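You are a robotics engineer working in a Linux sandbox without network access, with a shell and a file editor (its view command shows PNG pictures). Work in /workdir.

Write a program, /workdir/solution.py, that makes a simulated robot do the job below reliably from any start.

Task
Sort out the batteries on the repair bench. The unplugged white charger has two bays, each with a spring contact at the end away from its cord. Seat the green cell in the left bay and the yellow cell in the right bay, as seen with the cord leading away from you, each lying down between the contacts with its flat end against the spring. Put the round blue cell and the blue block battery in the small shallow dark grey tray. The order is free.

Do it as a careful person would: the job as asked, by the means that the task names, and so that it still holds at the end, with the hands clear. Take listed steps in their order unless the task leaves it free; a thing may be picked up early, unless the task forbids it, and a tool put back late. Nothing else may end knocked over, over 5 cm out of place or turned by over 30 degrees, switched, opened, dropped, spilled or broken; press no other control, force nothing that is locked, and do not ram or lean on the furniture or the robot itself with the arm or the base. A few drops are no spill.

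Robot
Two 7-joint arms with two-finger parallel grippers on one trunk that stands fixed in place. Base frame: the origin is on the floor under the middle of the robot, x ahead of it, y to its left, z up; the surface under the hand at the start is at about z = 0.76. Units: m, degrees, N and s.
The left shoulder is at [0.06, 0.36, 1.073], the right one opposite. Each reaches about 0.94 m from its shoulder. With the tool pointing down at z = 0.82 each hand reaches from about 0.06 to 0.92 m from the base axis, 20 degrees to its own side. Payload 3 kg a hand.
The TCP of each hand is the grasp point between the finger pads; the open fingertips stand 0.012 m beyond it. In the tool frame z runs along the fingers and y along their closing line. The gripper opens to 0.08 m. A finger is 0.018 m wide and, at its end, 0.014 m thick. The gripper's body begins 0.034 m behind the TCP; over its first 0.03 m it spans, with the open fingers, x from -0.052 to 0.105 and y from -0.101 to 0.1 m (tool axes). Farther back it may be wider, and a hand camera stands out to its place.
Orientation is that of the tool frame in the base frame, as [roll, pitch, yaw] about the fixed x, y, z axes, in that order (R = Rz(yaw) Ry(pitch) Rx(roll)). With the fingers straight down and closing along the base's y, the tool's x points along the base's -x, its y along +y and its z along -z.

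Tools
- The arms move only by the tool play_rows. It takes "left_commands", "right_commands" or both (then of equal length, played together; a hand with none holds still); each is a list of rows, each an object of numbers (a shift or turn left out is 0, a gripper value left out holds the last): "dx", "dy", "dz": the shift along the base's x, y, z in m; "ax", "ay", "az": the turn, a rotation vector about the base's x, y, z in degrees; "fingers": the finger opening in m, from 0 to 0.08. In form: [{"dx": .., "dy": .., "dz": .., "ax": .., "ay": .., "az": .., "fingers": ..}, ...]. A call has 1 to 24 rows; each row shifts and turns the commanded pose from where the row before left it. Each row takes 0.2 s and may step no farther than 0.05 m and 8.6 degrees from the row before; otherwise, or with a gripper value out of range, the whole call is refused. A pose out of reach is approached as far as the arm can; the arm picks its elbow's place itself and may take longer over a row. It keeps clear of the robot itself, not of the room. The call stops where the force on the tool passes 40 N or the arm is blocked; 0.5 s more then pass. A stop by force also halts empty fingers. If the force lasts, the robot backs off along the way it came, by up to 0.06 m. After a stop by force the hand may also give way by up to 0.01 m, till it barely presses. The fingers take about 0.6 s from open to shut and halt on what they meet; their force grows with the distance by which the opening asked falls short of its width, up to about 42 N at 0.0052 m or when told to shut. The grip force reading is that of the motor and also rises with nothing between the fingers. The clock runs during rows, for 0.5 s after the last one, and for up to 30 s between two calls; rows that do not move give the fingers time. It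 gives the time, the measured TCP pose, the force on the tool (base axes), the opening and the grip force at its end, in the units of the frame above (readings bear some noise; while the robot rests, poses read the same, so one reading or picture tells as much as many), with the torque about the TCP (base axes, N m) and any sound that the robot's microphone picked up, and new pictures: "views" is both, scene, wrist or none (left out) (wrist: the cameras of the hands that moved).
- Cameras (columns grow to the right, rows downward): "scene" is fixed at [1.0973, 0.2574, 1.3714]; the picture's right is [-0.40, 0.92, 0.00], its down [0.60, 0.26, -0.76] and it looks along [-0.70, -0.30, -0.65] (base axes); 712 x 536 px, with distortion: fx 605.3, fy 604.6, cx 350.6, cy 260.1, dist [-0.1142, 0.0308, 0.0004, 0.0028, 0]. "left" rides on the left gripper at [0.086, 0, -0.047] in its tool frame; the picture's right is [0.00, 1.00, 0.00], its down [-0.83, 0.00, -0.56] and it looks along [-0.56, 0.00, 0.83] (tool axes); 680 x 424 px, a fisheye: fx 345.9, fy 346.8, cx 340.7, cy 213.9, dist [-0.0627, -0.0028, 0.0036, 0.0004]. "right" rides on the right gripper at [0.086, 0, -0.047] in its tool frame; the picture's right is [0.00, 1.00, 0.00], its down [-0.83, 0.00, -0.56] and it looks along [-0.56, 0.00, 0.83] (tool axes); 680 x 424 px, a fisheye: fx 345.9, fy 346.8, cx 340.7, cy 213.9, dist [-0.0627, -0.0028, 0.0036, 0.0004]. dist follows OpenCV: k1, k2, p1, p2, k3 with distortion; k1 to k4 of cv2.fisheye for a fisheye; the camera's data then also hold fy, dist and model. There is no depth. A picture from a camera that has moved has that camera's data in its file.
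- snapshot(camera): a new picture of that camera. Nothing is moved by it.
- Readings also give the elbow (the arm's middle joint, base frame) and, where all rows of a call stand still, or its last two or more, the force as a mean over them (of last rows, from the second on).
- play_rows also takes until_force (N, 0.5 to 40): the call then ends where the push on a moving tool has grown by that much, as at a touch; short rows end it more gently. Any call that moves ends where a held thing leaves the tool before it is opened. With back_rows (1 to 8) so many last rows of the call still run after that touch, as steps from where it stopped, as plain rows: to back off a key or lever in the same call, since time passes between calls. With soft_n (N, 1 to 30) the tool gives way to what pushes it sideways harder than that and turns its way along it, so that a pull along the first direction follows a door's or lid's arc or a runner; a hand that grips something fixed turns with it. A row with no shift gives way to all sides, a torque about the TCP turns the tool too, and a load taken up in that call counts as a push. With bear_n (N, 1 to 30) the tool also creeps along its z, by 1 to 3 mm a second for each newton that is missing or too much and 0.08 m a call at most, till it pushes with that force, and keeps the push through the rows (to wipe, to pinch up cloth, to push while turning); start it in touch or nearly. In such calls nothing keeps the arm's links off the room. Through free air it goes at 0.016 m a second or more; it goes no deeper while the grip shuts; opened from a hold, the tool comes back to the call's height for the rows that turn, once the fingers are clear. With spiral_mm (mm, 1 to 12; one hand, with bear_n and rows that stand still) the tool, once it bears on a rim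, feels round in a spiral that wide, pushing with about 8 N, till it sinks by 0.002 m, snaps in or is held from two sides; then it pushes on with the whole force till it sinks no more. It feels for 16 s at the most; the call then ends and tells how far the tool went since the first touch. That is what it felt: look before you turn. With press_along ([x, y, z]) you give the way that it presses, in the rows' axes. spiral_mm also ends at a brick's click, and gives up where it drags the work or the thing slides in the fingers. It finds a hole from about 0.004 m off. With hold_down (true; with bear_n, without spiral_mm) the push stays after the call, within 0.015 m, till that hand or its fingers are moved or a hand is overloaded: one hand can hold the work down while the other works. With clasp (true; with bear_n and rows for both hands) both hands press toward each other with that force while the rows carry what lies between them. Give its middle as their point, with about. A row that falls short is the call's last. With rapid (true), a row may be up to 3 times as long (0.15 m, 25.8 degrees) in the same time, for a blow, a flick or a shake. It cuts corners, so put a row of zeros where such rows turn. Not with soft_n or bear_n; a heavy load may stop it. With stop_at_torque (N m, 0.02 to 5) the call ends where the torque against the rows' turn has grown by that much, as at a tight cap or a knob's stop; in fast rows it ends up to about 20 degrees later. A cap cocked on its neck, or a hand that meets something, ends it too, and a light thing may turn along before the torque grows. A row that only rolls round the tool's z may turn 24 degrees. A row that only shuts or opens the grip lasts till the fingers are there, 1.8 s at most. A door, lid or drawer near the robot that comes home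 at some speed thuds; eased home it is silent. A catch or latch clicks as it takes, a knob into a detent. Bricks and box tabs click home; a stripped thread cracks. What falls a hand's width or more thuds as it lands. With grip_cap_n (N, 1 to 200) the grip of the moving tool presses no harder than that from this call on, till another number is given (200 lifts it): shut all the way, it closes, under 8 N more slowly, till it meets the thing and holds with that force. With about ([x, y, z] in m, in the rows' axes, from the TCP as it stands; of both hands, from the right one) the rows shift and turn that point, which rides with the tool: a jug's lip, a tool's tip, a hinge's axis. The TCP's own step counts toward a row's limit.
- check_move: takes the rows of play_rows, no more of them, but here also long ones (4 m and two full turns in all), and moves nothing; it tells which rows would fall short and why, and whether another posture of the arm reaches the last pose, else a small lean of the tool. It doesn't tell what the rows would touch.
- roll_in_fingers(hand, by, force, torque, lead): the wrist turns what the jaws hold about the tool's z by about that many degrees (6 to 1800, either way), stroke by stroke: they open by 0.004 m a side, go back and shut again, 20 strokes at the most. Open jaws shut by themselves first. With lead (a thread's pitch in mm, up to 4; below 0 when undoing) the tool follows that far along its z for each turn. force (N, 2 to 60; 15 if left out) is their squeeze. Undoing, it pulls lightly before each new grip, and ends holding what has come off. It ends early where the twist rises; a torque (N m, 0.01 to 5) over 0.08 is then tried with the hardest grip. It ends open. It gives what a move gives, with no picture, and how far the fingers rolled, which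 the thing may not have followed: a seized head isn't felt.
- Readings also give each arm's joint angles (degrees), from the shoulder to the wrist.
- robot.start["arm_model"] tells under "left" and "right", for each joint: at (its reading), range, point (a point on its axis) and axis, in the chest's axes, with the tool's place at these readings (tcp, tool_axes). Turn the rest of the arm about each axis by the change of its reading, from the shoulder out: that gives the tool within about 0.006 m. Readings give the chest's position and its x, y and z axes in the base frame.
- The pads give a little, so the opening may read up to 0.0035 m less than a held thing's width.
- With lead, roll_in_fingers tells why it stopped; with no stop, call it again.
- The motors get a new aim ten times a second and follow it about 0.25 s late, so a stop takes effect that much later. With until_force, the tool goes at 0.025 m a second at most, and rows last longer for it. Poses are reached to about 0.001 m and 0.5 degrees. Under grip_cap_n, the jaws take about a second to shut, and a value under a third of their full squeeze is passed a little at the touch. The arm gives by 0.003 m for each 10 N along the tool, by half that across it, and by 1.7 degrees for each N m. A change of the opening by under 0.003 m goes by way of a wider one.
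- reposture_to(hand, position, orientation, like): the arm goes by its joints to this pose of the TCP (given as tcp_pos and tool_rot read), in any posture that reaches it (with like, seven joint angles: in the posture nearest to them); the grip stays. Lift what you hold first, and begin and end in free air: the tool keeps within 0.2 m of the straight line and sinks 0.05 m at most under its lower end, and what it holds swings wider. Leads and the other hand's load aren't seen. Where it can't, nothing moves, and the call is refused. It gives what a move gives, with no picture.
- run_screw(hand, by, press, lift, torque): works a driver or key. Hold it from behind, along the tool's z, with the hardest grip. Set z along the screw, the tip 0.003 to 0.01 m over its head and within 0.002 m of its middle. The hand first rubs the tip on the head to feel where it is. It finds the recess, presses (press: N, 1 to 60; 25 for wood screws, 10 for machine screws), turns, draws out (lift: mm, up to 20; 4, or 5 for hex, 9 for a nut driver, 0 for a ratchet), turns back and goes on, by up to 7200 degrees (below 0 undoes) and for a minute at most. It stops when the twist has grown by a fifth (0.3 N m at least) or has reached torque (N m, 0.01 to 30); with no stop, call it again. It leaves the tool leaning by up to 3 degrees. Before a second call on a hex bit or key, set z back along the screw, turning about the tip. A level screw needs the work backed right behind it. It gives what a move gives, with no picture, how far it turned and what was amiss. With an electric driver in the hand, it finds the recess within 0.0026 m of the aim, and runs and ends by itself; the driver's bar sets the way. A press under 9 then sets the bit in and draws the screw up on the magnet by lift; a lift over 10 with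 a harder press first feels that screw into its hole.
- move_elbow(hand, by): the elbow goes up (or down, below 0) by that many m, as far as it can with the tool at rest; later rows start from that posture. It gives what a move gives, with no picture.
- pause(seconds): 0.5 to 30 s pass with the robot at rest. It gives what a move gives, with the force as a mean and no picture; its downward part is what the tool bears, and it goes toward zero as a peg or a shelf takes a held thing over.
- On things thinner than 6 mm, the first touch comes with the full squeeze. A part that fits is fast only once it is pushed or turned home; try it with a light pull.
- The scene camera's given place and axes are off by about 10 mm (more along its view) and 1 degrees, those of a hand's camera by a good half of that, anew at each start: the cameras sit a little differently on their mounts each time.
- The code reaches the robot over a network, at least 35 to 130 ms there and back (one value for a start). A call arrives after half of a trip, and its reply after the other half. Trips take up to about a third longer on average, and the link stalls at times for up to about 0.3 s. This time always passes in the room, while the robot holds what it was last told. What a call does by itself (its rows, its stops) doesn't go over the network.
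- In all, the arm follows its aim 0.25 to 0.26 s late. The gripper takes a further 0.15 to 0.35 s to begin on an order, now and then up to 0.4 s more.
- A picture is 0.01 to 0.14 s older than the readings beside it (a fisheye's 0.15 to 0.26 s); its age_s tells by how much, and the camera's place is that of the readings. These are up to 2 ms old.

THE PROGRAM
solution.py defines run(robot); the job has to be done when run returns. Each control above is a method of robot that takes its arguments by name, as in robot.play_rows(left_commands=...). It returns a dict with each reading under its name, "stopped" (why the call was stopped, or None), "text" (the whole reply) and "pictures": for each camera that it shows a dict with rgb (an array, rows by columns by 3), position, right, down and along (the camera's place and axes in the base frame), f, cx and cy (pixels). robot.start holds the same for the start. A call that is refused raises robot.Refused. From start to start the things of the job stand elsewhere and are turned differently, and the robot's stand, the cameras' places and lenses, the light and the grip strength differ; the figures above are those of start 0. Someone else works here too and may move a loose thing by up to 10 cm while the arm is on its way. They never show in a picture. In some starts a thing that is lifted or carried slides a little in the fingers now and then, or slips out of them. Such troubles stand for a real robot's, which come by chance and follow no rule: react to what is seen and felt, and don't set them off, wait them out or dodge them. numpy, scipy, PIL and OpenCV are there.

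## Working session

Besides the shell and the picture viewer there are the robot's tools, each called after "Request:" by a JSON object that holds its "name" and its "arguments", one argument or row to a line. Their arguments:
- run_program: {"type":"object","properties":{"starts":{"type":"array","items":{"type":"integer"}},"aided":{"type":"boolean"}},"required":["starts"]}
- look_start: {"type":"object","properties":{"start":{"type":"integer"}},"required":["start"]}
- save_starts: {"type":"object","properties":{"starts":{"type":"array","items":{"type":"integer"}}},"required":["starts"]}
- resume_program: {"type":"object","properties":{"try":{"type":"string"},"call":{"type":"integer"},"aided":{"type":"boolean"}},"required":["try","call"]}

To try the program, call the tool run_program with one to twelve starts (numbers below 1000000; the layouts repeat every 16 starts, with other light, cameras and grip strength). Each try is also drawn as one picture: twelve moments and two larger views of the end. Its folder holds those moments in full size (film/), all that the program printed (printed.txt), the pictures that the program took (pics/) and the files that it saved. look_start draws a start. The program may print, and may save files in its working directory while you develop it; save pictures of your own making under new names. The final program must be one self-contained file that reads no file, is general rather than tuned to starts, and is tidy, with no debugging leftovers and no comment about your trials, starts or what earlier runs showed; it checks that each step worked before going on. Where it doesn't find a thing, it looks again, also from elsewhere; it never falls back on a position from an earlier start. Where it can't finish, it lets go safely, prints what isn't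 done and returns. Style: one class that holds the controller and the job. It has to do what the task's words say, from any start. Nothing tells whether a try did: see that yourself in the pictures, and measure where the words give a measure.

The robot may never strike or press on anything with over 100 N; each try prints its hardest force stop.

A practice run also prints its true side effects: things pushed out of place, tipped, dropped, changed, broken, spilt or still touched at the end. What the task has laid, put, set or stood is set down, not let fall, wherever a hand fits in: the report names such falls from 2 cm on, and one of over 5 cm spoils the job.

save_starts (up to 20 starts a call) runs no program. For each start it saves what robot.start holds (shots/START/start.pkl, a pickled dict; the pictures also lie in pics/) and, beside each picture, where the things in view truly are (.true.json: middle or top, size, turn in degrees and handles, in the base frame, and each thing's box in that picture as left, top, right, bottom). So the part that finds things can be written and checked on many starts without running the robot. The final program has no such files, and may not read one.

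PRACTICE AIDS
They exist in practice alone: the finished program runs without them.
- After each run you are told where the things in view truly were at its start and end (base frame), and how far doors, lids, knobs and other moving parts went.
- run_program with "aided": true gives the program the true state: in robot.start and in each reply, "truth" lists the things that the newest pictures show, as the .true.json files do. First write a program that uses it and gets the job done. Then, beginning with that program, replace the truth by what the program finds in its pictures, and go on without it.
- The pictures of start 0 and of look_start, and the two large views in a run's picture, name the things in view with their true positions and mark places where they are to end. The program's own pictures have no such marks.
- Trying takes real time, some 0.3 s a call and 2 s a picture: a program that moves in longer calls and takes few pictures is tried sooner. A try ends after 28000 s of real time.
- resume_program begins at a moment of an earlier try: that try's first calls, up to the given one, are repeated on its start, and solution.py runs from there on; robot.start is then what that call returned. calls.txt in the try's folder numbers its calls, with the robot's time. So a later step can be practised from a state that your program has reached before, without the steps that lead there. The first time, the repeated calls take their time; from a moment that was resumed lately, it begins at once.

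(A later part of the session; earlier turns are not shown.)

View /workdir/runs/024_start129/film.png

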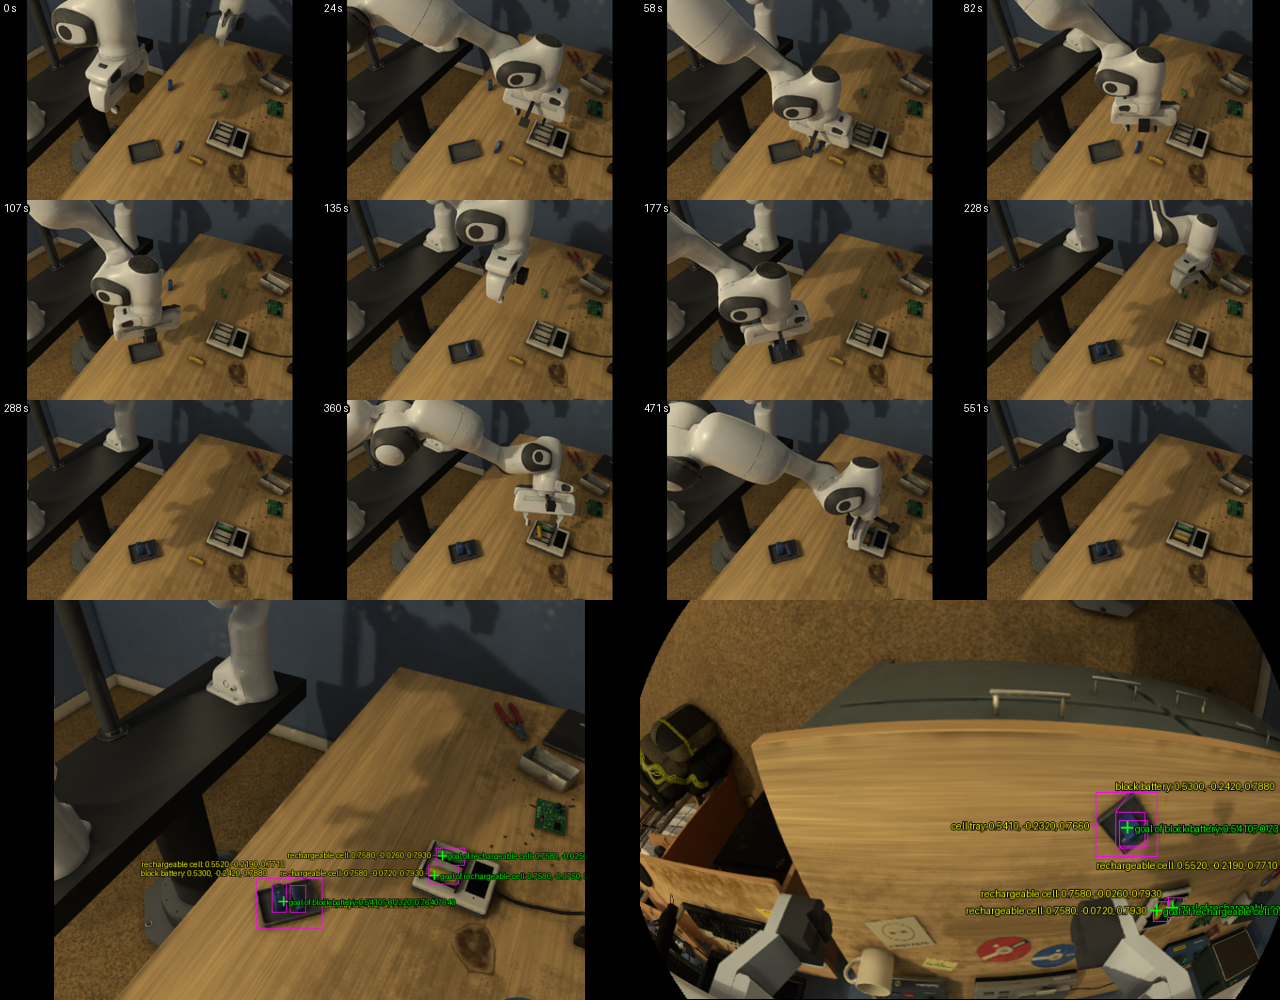

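View /workdir/v/a.png

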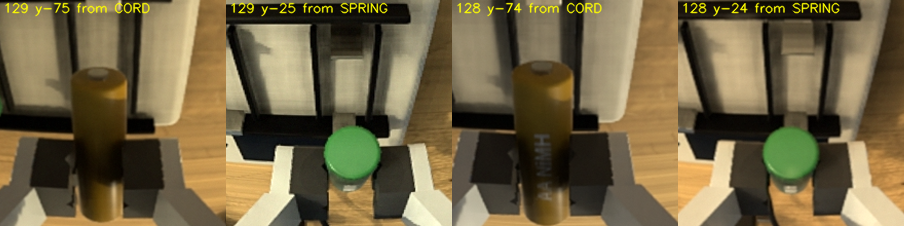

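```bash
cd /workdir && cat ps.py && ls runs/024_start129/pics/*.png | wc -l && ls runs/024_start132/pics/*.png | wc -l && n=$(ls runs/024_start129/pics/*.png | wc -l) && python ps.py 024 129 $((n-15)) $n
```

```text
"""ps.py RUN START i j [cols]: the program's pictures i..j"""
from rl import *
run,st,i,j=map(int,sys.argv[1:5]); d=f'runs/{run:03d}_start{st}/pics'
fs=sorted((f for f in glob.glob(d+'/*.png') if not os.path.basename(f).startswith('000_')),key=lambda f:int(os.path.basename(f).split('_')[0]))
ims=[]
for f in fs[i:j]:
    a=np.array(Image.open(f).convert('RGB'))[60:,130:550].astype(float); a=np.clip(a*110/np.median(a),0,255).astype(np.uint8)
    ims.append(cv2.resize(a,(226,196),interpolation=cv2.INTER_AREA))
sheet(ims,6,labels=[f'{k} '+os.path.basename(f)[:-4] for k,f in enumerate(fs)][i:j]); print(len(fs))
69
82
66
```

View /workdir/v/a.png

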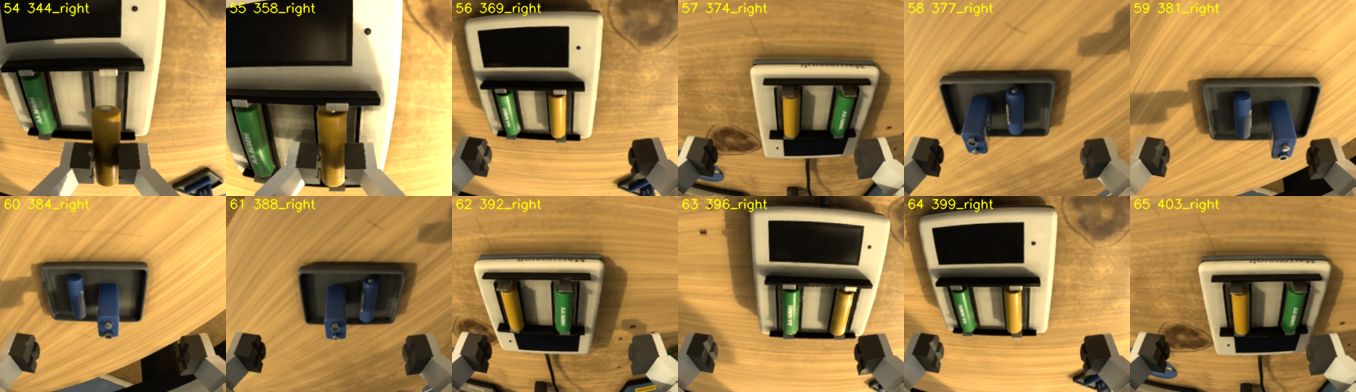

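```bash
cd /workdir && python ps.py 024 132 31 79
```

```text
79
```

View /workdir/v/a.png

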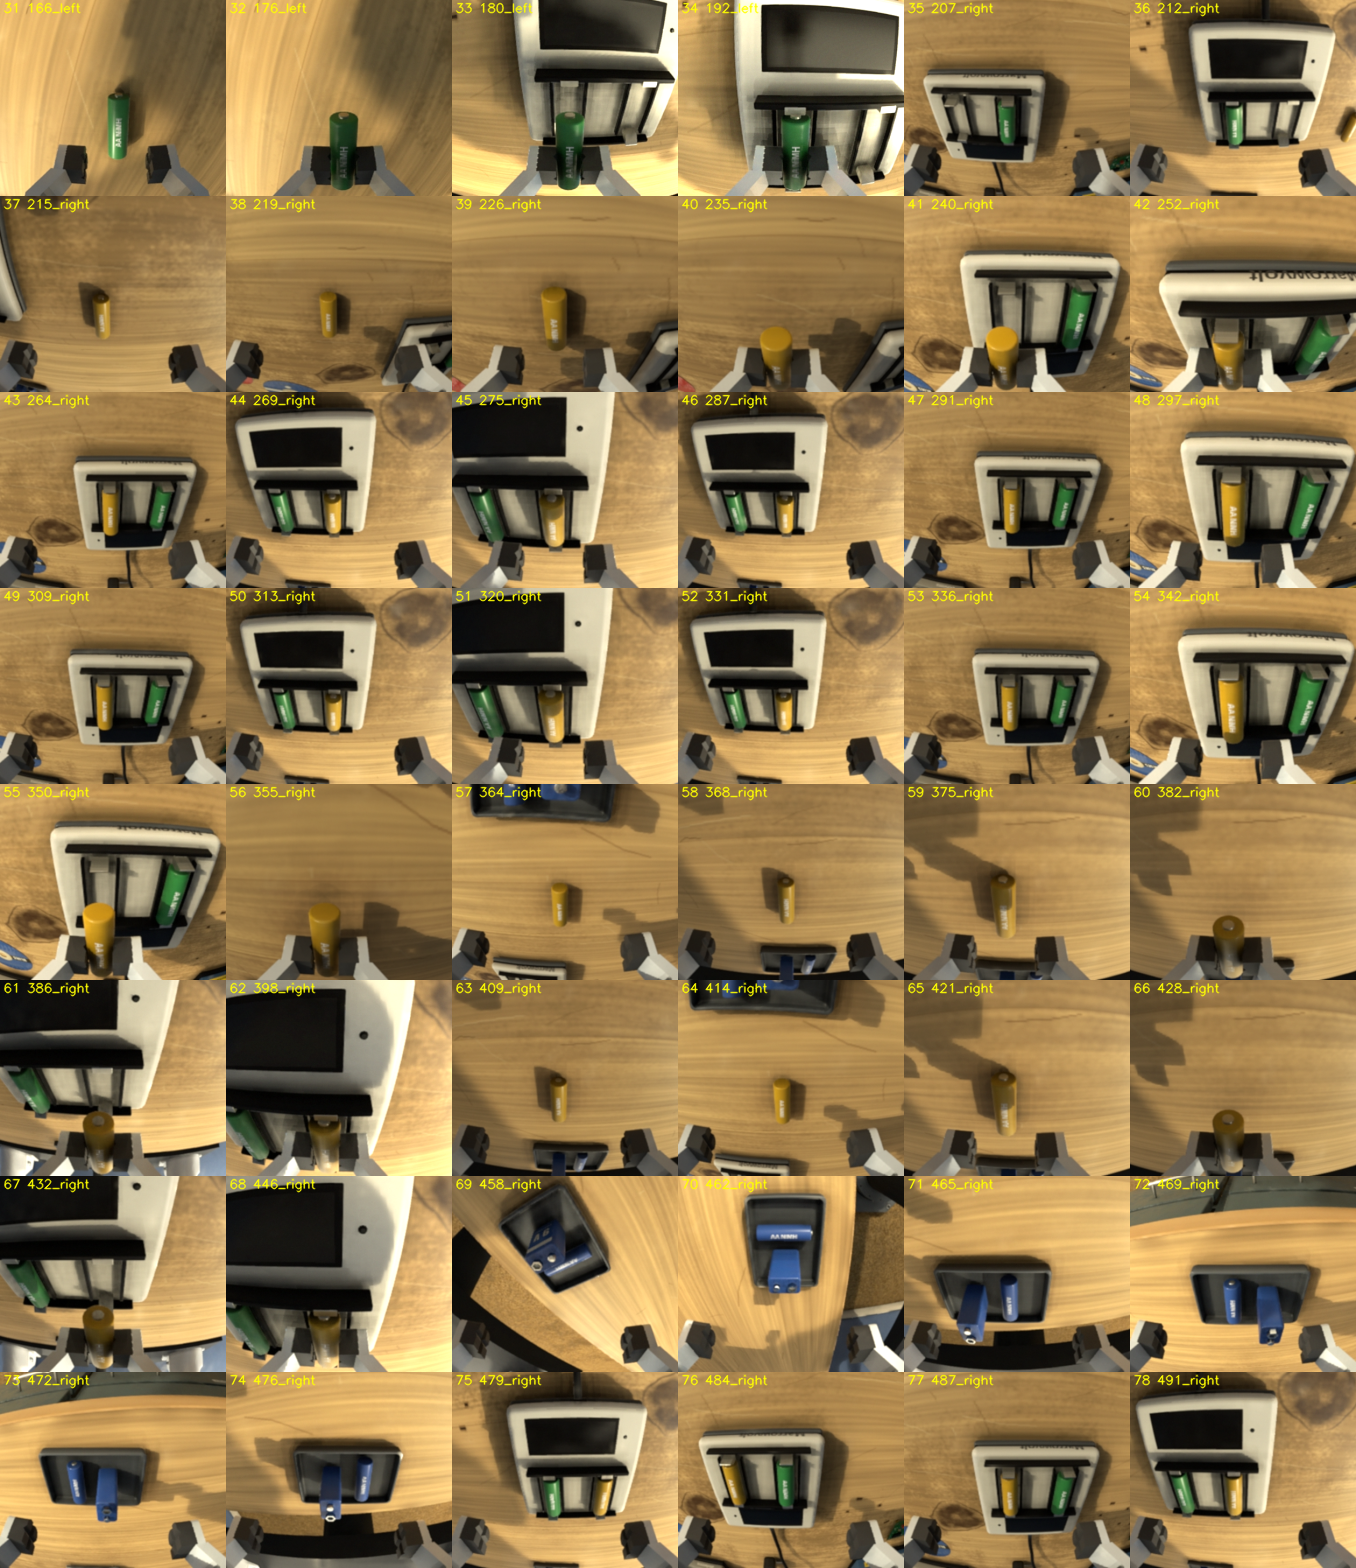

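```bash
cd /workdir && sed -n 1,520p solution.py
```

```text
"""Sorts the batteries on the repair bench.

The hand cameras are calibrated on the charger, and every thing is located by fitting its
outline. A cell enters its bay button first: the button is set against the fixed contact, the
flat end is lowered down the spring's ramp, and the shut fingertips press the cell home. The
blue batteries are set down in the tray by touch.

Lengths are in metres and angles in degrees. A pose is a 4 x 4 matrix in the base frame.
"""
from contextlib import suppress
from itertools import chain, islice, product
from operator import itemgetter
from types import SimpleNamespace

import cv2
import numpy as np
from numpy.linalg import inv, norm
from scipy.optimize import least_squares
from scipy.spatial.transform import Rotation

MM = 0.001
BENCH_Z = 0.76

# The loose things. A cell's x axis runs from its flat end to its button.
CELL_SIZE = np.array([48.1, 13.9, 13.9]) * MM
CELL_RADIUS = CELL_SIZE[1] / 2
BUTTON_X = 25.6 * MM
END_FOR_END = np.diag([-1.0, -1.0, 1.0, 1.0])
BLOCK_SIZE = np.array([26, 17.2, 45]) * MM
BLOCK_TERMINALS = 3 * MM
TRAY_SIZE = np.array([99.5, 69.5, 12]) * MM
TRAY_INSIDE = np.array([47, 32]) * MM
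TRAY_FLOOR_Z = -2 * MM
TRAY_BOXES = np.array([[[-50, -35, -6], [50, 35, -2]],
                       [[-50, -35, -6], [-47, 35, 6]], [[47, -35, -6], [50, 35, 6]],
                       [[-50, -35, -6], [50, -32, 6]], [[-50, 32, -6], [50, 35, 6]]]) * MM
GREEN, YELLOW, BLUE, BLOCK, TRAY = "green cell", "yellow cell", "blue cell", "block battery", "tray"
CHARGER, BENCH = "charger", "bench"
CELLS = (GREEN, YELLOW, BLUE)
COLOUR = {GREEN: "green", YELLOW: "yellow", BLUE: "blue", BLOCK: "blue", TRAY: "grey"}
SIZES = {GREEN: [CELL_SIZE], YELLOW: [CELL_SIZE], BLUE: [CELL_SIZE], TRAY: [TRAY_SIZE],
         BLOCK: [BLOCK_SIZE, BLOCK_SIZE[[2, 0, 1]], BLOCK_SIZE[[2, 1, 0]]]}

# The charger, as boxes. Its origin is on the deck between the bays, and x points to the cord.
DECK = 26 * MM
BAY_Y = {GREEN: 25 * MM, YELLOW: -25 * MM}
CONTACT_X = 25.25 * MM
SUPPORTS = (0, 4 * MM, DECK, DECK + 4.3 * MM)
CHARGER_BODY = np.array([[[-43, -57.5, -26], [87, 57.5, 0]]]) * MM
CHARGER_BLACK = np.array(
    [[[43.3, -32.1, 0], [77.1, 41.6, 0.2]],
     [[27.6, -44.5, 0], [31.1, 44.5, 10.2]],
     [[-35.3, -44.5, 0], [-32.6, 44.5, 7.1]]]
    + [[[-26.1, y - 1.05, 0], [27.6, y + 1.05, 4.3]] for y in (-35.7, -14.25, 14.25, 35.7)]) * MM
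CHARGER_METAL = np.array(
    [[[25.2, y - 6, 0], [29.2, y + 6, 12.3]] for y in (-25, 25)]
    + [[[-28.5, y - 6, 0], [-21.5, y + 6, 16.6]] for y in (-25, 25)]) * MM
CHARGER_BOXES = np.vstack([CHARGER_BODY, CHARGER_BLACK, CHARGER_METAL])

# The hand, as boxes in the tool frame. The finger's are measured from its pad.
FINGER = np.array([[[-9, 0, -8], [9, 14, 12]], [[-10.5, 3, -36], [10.5, 27, -12]]]) * MM
HAND = np.array([[[-32, -104, -125], [32, 104, -31]],
                 [[-53, -22, -85], [-32, 22, -31]],
                 [[32, -20, -75], [108, 20, -31]],
                 [[-60, -70, -250], [60, 70, -110]]]) * MM
WIDE = 0.08
DOWN = np.diag([-1.0, 1.0, -1.0, 1.0])

# The arms.
SIDE = {"left": 1, "right": -1}
SHOULDER = {hand: np.array([0.06, 0.36 * side, 1.073]) for hand, side in SIDE.items()}
ARM_LENGTH = 0.695
WRIST_BEHIND, WRIST_ASIDE = 0.207, 0.088
WRIST_RANGE = 150
SHOULDER_RANGE = 100
SPARE_REACH = 0.012
WORKING_RADIUS = 0.88
TRAVEL_Z = BENCH_Z + 0.065
CARRY_Z = BENCH_Z + 0.02
LOAD_CLEARANCE, LOAD_MARGIN = 0.01, 0.06
EASY_SPAN = 0.74
PARKING = np.array([0.34, 0.49, 1.06])
READY, READY_JOINTS = np.array([0.65, 0.25, 1.0]), [5, 12, 5, 113, 0, 55, 10]
ROWS_PER_CALL = 24
REACH_CHECKS = 12

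# Tints: that of the wood under the lamps and in white light, and what sets each colour off.
WOOD_AS_LIT, WOOD = (0.28, -0.58), np.array([0.21, -0.38])
HUE = {"green": (-1, 0), "yellow": (0, -1), "blue": (-1, 1), "grey": (-1, 1)}

# Fitting: how far a thing may shift and turn, and the agreement that settles where it is.
# Each slide in the fingers comes with the number of pixels within which it is looked for.
ON_A_PLANE = (0.005, 0.005, 0, 0, 0, 8)
SLIDES = (((0.0003, 0.0005, 0.0003, 0, 0.4, 0.5), 8),
          ((0.001, 0.0005, 0.001, 0, 1.2, 0.5), 16),
          ((0.003, 0.0005, 0.003, 0, 4, 0.5), 40))
UNCALIBRATED = (0.02, 0.02, 0.01, 1, 1, 5)
OUTLINE_POINTS, FEW_POINTS = 120, 18
EDGE_STEP = 0.5
GRAZING_ANGLE = 20
CONVINCING, CLEARLY = 0.68, 0.06
PROMISING, WELL_TRUSTED = 0.45, 0.62
BUTTON_CONTRAST = (0.15, 0.55)

# The job. A station is the x and y that the left hand points at, its yaw and its distance;
# those for calibration are in the charger's frame. The right hand mirrors them.
ORDER = (BLUE, BLOCK, GREEN, YELLOW)
ROUNDS, ATTEMPTS = 3, 7
SURVEY_STATIONS = (((0.62, 0.1, 0, 0.22), (0.42, 0.16, 0, 0.24)),
                   ((0.56, 0.42, 0, 0.22), (0.76, 0.3, 180, 0.2), (0.78, 0.02, 180, 0.18)),
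                   ((0.74, 0.1, 90, 0.15), (0.52, 0.02, 90, 0.17), (0.5, 0.3, 180, 0.17)))
CALIBRATION_STATIONS = ((0, 0.05, 0, 0.16), (0.02, -0.02, 0, 0.07), (-0.05, 0.01, 90, 0.08),
                        (0, 0.07, 180, 0.08), (0, 0, 170, 0.06), (-0.02, 0.02, 130, 0.11),
                        (0, 0.03, 50, 0.1), (0.02, 0.02, 0, 0.11))
CALIBRATION_VIEWS = 5

# Gripping. No grip is as deep as a load is carried high, so that what slips is not dragged along.
PITCHES = (-24, -12, 0, 10, 18, 26, 34, 41, 50)
GRIP_DEPTH, DEEPEST_GRIP = 6 * MM, 15 * MM
GENTLE_GRIP, FULL_GRIP = 7, 200
RELEASE_GAP = 10 * MM
SLIPPED = "left the tool"

# A cell's way into its bay: how far its button is short of the contact, how high, and the tilt.
ENTRY = np.array([(3.2, 11, 17), (1.2, 9.5, 17), (-0.75, 9.5, 17),
                  (-0.75, 9.5, 12), (-0.75, 9.5, 7), (-0.75, 10, 2)]) * (MM, MM, 1)

first = itemgetter(0)


# ---------------------------------------------------------------- geometry

def frame(position=(0, 0, 0), turn=(0, 0, 0)):
    """The pose with this position and this rotation vector."""
    pose = np.eye(4)
    pose[:3, :3] = cv2.Rodrigues(np.radians(np.asarray(turn, float)))[0]
    pose[:3, 3] = position
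    return pose


def transform(pose, points):
    return np.asarray(points) @ pose[:3, :3].T + pose[:3, 3]


def raised(pose, height):
    return frame((0, 0, height)) @ pose


def nudged(pose, change, axes=np.eye(3)):
    """The pose shifted and turned about its own origin, along the given axes."""
    result = frame(turn=axes @ change[3:]) @ pose
    result[:3, 3] = pose[:3, 3] + axes @ change[:3]
    return result


def difference(start, end):
    """The shift and the rotation vector that lead from one pose to another."""
    turn = Rotation.from_matrix(end[:3, :3] @ start[:3, :3].T).as_rotvec(degrees=True)
    return end[:3, 3] - start[:3, 3], turn


def bearing(vector):
    return np.degrees(np.arctan2(vector[1], vector[0]))


def wrapped(angle):
    return (angle + 180) % 360 - 180


def unit(vectors):
    return vectors / (norm(vectors, axis=-1, keepdims=True) + 1e-12)


def turn_between(start, end):
    """The shortest rotation vector from one direction to another."""
    axis = np.cross(start, end)
    return unit(axis) * np.degrees(np.arctan2(norm(axis), np.dot(start, end)))


def levelled(pose, height=None):
    """The pose without its tilt, and at this height if one is given."""
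    x, y, z = pose[:3, 3]
    return frame((x, y, z if height is None else height), (0, 0, bearing(pose[:, 0])))


def tilt_of(pose):
    return norm(turn_between((0, 0, 1), pose[:3, 2]))


def span(hand, place):
    """How far a place is from a shoulder, as seen from above."""
    return norm(place[:2] - SHOULDER[hand][:2])


def box_points(boxes, spacing):
    """Points all over the faces of some boxes."""
    points = []
    for low, high in boxes:
        ticks = [np.linspace(a, b, int(np.ceil((b - a) / spacing)) + 1) for a, b in zip(low, high)]
        grid = np.stack(np.meshgrid(*ticks), -1).reshape(-1, 3)
        points.append(grid[((grid == low) | (grid == high)).any(1)])
    return np.vstack(points)


FINGER_POINTS = np.vstack([box_points(FINGER[:1], 3.6 * MM), box_points(FINGER[1:], 8 * MM)])
HAND_POINTS = np.vstack([box_points(HAND[:3], 14 * MM), box_points(HAND[3:], 30 * MM)])


def fingers_at(opening):
    """The points of the two fingers at this opening."""
    finger = FINGER_POINTS + (0, opening / 2, 0)
    return finger, finger * (1, -1, 1)


def make_thing(name, size, pose):
    """A loose thing, with the corner points whose hull is its outline."""
    if name in CELLS:
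        angles = np.linspace(0, 2 * np.pi, 36, endpoint=False)
        rings = product((-1, 1), ((0, MM), (MM, 0)))
        corners = [(end * (size[0] / 2 - back), (CELL_RADIUS - inset) * np.cos(angle),
                    (CELL_RADIUS - inset) * np.sin(angle))
                   for end, (back, inset) in rings for angle in angles]
    else:
        corners = [(size / 2 - bevel) * signs for signs in product((-1, 1), repeat=3)
                   for bevel in (1 - np.eye(3)) * MM]
    return SimpleNamespace(name=name, size=size, pose=pose, corners=np.array(corners),
                           trust=0.0, votes=0.0)


def moved_to(thing, pose):
    return SimpleNamespace(**{**vars(thing), "pose": pose})


def corners_of(thing):
    return transform(thing.pose, thing.corners)


def could_be_same(thing, other):
    """Whether two batteries are too near each other, for their colours, to be both there."""
    apart = 14 * MM if COLOUR[thing.name] == COLOUR[other.name] else 8 * MM
    return (TRAY not in (thing.name, other.name)
            and norm(thing.pose[:2, 3] - other.pose[:2, 3]) < apart)


def solid_of(thing):
    """A thing as an obstacle: a level pose and boxes in it."""
    if thing.name == TRAY:
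        return thing.pose, TRAY_BOXES
    level = levelled(thing.pose)
    corners = transform(inv(level), corners_of(thing))
    spare = np.eye(3)[np.argmax(thing.size)] * (BLOCK_TERMINALS if thing.name == BLOCK else MM)
    return level, np.array([[corners.min(0) - spare, corners.max(0) + spare]])


def over(points, boxes, margin):
    """Whether each point is over or under each box, give or take a margin."""
    flat = points[:, None, :2]
    return ((flat > boxes[:, 0, :2] - margin) & (flat < boxes[:, 1, :2] + margin)).all(2)


def rays_hit(origin, rays, boxes, length=np.inf):
    """Whether each ray from the origin meets any of the boxes within so many times its length."""
    with np.errstate(all="ignore"):
        spans = (boxes - origin) / rays[:, None, None, :]
    near, far = spans.min(2).max(2), spans.max(2).min(2)
    return ((near <= far) & (far > 0) & (near < length)).any(1)


def solve(residuals, spread):
    """The change, within about the given spread, that robustly minimises pixel residuals."""
    spread = np.asarray(spread, float)
    basis = np.diag(spread)[:, spread > 0]
    fit = least_squares(lambda x: np.r_[residuals(basis @ (x - 1)), 0.5 * (x - 1)],
                        np.ones(basis.shape[1]), loss="soft_l1", f_scale=0.5,
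                        diff_step=1e-4, ftol=1e-4, max_nfev=30)
    return basis @ (fit.x - 1)


# ---------------------------------------------------------------- pictures

def lens_gain(picture, angle):
    return np.polyval(np.r_[picture["dist"][3::-1], 1], angle ** 2)


def project(view, points):
    """The pixels of points, through the fisheye lens."""
    picture = view.picture
    local = (np.asarray(points) - view.pose[:3, 3]) @ view.pose[:3, :3]
    radius = np.hypot(local[..., 0], local[..., 1]) + 1e-12
    angle = np.arctan2(radius, local[..., 2])
    scale = angle * lens_gain(picture, angle) / radius
    return (local[..., :2] * scale[..., None] * (picture["f"], picture["fy"])
            + (picture["cx"], picture["cy"]))


def pixel_rays(view, pixels):
    """The directions, in the base frame, in which pixels look."""
    picture = view.picture
    flat = (pixels - (picture["cx"], picture["cy"])) / (picture["f"], picture["fy"])
    angle = radius = norm(flat, axis=-1)
    for _ in range(8):
        angle = radius / lens_gain(picture, angle)
    return np.c_[unit(flat) * np.sin(angle)[:, None], np.cos(angle)] @ view.pose[:3, :3].T


def sample(image, pixels):
    """The image's values on a grid of pixels; zero outside of it."""
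    pixels = np.clip(pixels, -9, 9999).astype(np.float32)
    return cv2.remap(image.astype(np.float32, copy=False), pixels[..., 0], pixels[..., 1],
                     cv2.INTER_LINEAR)


def disc(radius):
    return cv2.getStructuringElement(cv2.MORPH_ELLIPSE, (2 * radius + 1, 2 * radius + 1))


def grown(mask, radius):
    return cv2.dilate(mask.astype(np.uint8), disc(radius)) > 0


def rim_of(view, points, count):
    """So many points, evenly spaced in the picture, along the outline of a convex body."""
    rays = points - view.pose[:3, 3]
    rays = transform(frame(turn=turn_between(rays.mean(0), (0, 0, 1))), rays)
    flat = (rays[:, :2] / np.maximum(abs(rays[:, 2:]), MM)).astype(np.float32)
    order = cv2.convexHull(flat, returnPoints=False)[:, 0]
    rim = points[np.r_[order, order[0]]]
    run = np.r_[0, np.cumsum(norm(np.diff(project(view, rim), axis=0), axis=1))]
    spots = np.linspace(0, run[-1], count, endpoint=False)
    return np.column_stack([np.interp(spots, run, values) for values in rim.T])


def silhouette(view, points):
    """The pixels that the convex body with these points covers."""
    corners = np.round(project(view, rim_of(view, points, 200))).astype(np.int32)
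    return cv2.fillPoly(np.zeros(view.clear.shape, np.uint8), [corners], 1) > 0


def tints(rgb):
    """The logarithms of red and of blue over green."""
    logs = np.log(rgb + 4)
    return logs[..., ::2] - logs[..., 1:2]


def white_balanced(rgb, clear):
    """The picture without its colour cast, as judged by the bench's wood."""
    seen, wood = tints(rgb[clear][::7]), np.array(WOOD_AS_LIT)
    for width in (0.25, 0.12):
        near = norm(seen - wood, axis=1) < width
        if near.any():
            wood = np.median(seen[near], axis=0)
    return rgb * np.exp(np.insert(WOOD - wood, 1, 0)).astype(np.float32)


def colour_masks(rgb):
    red, blue = np.moveaxis(tints(cv2.GaussianBlur(rgb, (0, 0), 0.8)), -1, 0)
    return {"wood": (abs(red - WOOD[0]) < 0.16) & (abs(blue - WOOD[1]) < 0.23),
            "green": (red + 0.4 * blue < -0.17) & (blue < -0.05) & (red < 0),
            "yellow": (blue < -0.7) & (abs(red - 0.23) < 0.22),
            "blue": blue - 0.3 * red > 0.28,
            "vivid": np.hypot(red, blue) > 0.47,
            "grey": (abs(blue - 0.04) < 0.19) & (abs(red + 0.02) < 0.15)}


def make_view(picture, mount, tool, opening):
    """A hand camera's picture, with its corrected pose and the pixels that show the room."""
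    given = frame(picture["position"])
    axes = np.c_[picture["right"], picture["down"], picture["along"]]
    given[:3, :3] = Rotation.from_matrix(axes).as_matrix()
    view = SimpleNamespace(picture=picture, pose=given if mount is None else given @ mount)
    rows, columns = np.indices(picture["rgb"].shape[:2])
    view.clear = np.hypot(columns - picture["cx"], rows - picture["cy"]) < 0.98 * picture["f"]
    for finger in fingers_at(opening):
        view.clear &= ~grown(silhouette(view, transform(tool, finger)), 20 if mount is None else 2)
    view.rgb = white_balanced(picture["rgb"].astype(np.float32), view.clear)
    view.masks = colour_masks(view.rgb)
    return view


def seen_from(view, pose):
    return SimpleNamespace(**{**vars(view), "pose": pose})


def along_sight(view, pose, height):
    """The pose, moved along the line of sight until it is at this height."""
    sight = pose[:3, 3] - view.pose[:3, 3]
    return frame(sight * (height - pose[2, 3]) / sight[2]) @ pose


# ---------------------------------------------------------------- finding the loose things

def in_sight(view, points, solids):
    """Which points the picture shows, hidden neither by the hand nor by any of the solids."""
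    seen = sample(view.clear, project(view, points)[None])[0] > 0.99
    for pose, boxes in solids.values():
        eye = transform(inv(pose), view.pose[:3, 3])
        local = transform(inv(pose), points)
        standing = boxes[:, 1, 2] > local[:, 2].min() + 2.5 * MM
        seen &= ~rays_hit(eye, local - eye, boxes[standing], 1)
    return seen


def share_in_sight(view, thing, solids):
    return in_sight(view, rim_of(view, corners_of(thing), OUTLINE_POINTS), solids).mean()


def mirrors(view, thing, points):
    """Which points lie on a far end that is seen so flatly that it mirrors the background."""
    sight = unit(points - view.pose[:3, 3])
    far = ((points - thing.pose[:3, 3]) * sight).sum(1) > 0
    return far & (abs(sight @ thing.pose[:3, 0]) > np.cos(np.radians(GRAZING_ANGLE)))


def outline(view, thing, solids, reach):
    """A thing's visible outline, with the edges that lie within reach pixels across it."""
    points = rim_of(view, corners_of(thing), OUTLINE_POINTS)
    pixels = project(view, points)
    along = unit(np.roll(pixels, -1, 0) - np.roll(pixels, 1, 0))
    normals = along[:, ::-1] * (1, -1)
    normals *= np.sign((normals * (pixels - pixels.mean(0))).sum())
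    steps = np.arange(-reach - 2, reach + 2.1, EDGE_STEP)
    line = pixels[:, None] + steps[:, None] * normals[:, None]
    colours = np.mean([sample(view.rgb, line + k * along[:, None]) for k in (-1.2, 0, 1.2)], axis=0)
    colours = cv2.GaussianBlur(colours, (7, 1), 1.2)
    inner, outer = colours[:, :-8], colours[:, 8:]
    slope = norm(colours[:, 5:-3] - colours[:, 3:-5], axis=2)
    peaks = (slope > np.roll(slope, 1, 1)) & (slope >= np.roll(slope, -1, 1))
    peaks &= sample(view.clear, line[:, 4:-4]) > 0.99
    sharpness = np.clip(slope / (colours[:, 4:-4].mean(2) + 15) / 0.08 - 0.3, 0, 1)
    fading = np.clip((tints(inner) - tints(outer)) @ HUE[COLOUR[thing.name]] / 0.15, -0.4, 1)
    seen = in_sight(view, points, solids) & ~mirrors(view, thing, points)
    return SimpleNamespace(view=view, points=transform(inv(thing.pose), points[seen]),
                           pixels=pixels[seen], normals=normals[seen],
                           edges=(peaks * sharpness * (1 + fading) / 2)[seen])


def align(thing, rims, spread, axes, reach):
    """The thing, moved within about the spread so that its outlines lie on the strongest edges."""
    basis = np.diag(spread)[:, np.array(spread) > 0]

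    def offsets(change):
        pose = nudged(thing.pose, change, axes)
        return np.concatenate([
            ((project(rim.view, transform(pose, rim.points)) - rim.pixels) * rim.normals).sum(1)
            for rim in rims])

    slopes = np.column_stack([offsets(change / 1000) * 1000 for change in basis.T])
    edges = np.pad(np.vstack([rim.edges for rim in rims]), ((0, 0), (40, 40)))
    count, freedoms = slopes.shape
    best, random = np.zeros(freedoms), np.random.default_rng(0)
    for radius in np.geomspace(reach / 4, 0.1, 9):
        covariance = inv(slopes.T @ slopes / (count * radius ** 2) + np.eye(freedoms))
        tries = best + random.normal(size=(600, freedoms)) @ np.linalg.cholesky(covariance).T
        nearness = cv2.GaussianBlur(edges, (61, 1), max(0.8, radius / 2) / EDGE_STEP)
        columns = tries @ slopes.T / EDGE_STEP + (edges.shape[1] - 1) / 2
        support = sample(nearness / (nearness.max() + 1e-9),
                         np.dstack(np.broadcast_arrays(columns, np.arange(count)))).mean(1)
        best = tries[np.argsort(0.005 * (tries ** 2).sum(1) - support)[:5]].mean(0)
    return moved_to(thing, nudged(thing.pose, basis @ best, axes))


def colour_share(view, thing, solids, scales):
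    """How much of the outline, scaled about the middle, has the thing's colour; None if hidden."""
    middle = thing.pose[:3, 3]
    rim = rim_of(view, corners_of(thing), OUTLINE_POINTS)
    rim = rim[in_sight(view, rim, solids)]
    if len(rim) < FEW_POINTS:
        return None
    points = [middle + (rim - middle) * scale for scale in scales]
    return sample(view.masks[COLOUR[thing.name]], project(view, points)).mean()


def agreement(view, thing, solids):
    """From 0 to 1: how well the picture's edges and colours bear out a thing in this pose."""
    inside = colour_share(view, thing, solids, (0.5, 0.7, 0.85))
    if inside is None:
        return 0.0
    outside = colour_share(view, thing, solids, (1.35,))
    edges = outline(view, thing, solids, 1.5).edges * (0.8, 1.3, 1.5, 1.5, 1.5, 1.3, 0.8)
    return min(np.minimum(edges.max(1), 1).mean(), 0.4 + 1.5 * inside) - max(0, outside - 0.1)


def track(thing, views, solids, spread, axes=np.eye(3), reach=16):
    """Fits a thing to pictures, from where it is believed to be. Gives the worst agreement too."""
    for pixels in (reach, 5):
        rims = [outline(view, thing, solids, pixels) for view in views]
        if min(len(rim.points) for rim in rims) < FEW_POINTS:
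            return 0.0, thing
        thing = align(thing, rims, spread, axes, pixels)
    return min(agreement(view, thing, solids) for view in views), thing


def best_match(view, image, body, holes, yaws, heights):
    """The level pose in which a shape best matches an image of the view, seen as from above.

    The image is 1 on the shape and 0 beside it. The shape is a box, less some others.
    """
    step, half = 2.5 * MM, 38
    ticks = np.arange(-0.5, 0.5, step)
    x, y = np.meshgrid(view.pose[0, 3] + ticks, view.pose[1, 3] + ticks)
    image = (image - 0.5) * view.clear
    tops = [sample(image, project(view, np.dstack([x, y, np.full_like(x, z)]))) for z in heights]
    window = np.dstack(np.meshgrid(*[np.arange(-half, half + 1) * step] * 2, 0)).reshape(-1, 3)
    middle = body[0].mean(0) * (1, 1, 0)
    matches = []
    for yaw in yaws:
        points = transform(frame(middle, (0, 0, -yaw)), window)
        shape = over(points, body, MM)[:, 0] & ~over(points, holes, MM).any(1)
        pattern = np.float32(shape - 0.5 * over(points, body, 15 * MM)[:, 0])
        for z, top in zip(heights, tops):
            scores = cv2.matchTemplate(top, pattern.reshape(2 * half + 1, -1), cv2.TM_CCORR)
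            _, score, _, (column, row) = cv2.minMaxLoc(cv2.GaussianBlur(scores, (0, 0), 1.2))
            matches.append((score, frame((x[0, column + half], y[row + half, 0], z), (0, 0, yaw))))
    return max(matches, key=first)[1] @ frame(-middle)


def patches(view, colour):
    """The convex outlines of the solid patches of a colour."""
    mask = (view.masks[colour] & view.clear).astype(np.uint8)
    mask = cv2.morphologyEx(mask, cv2.MORPH_CLOSE, disc(2))
```

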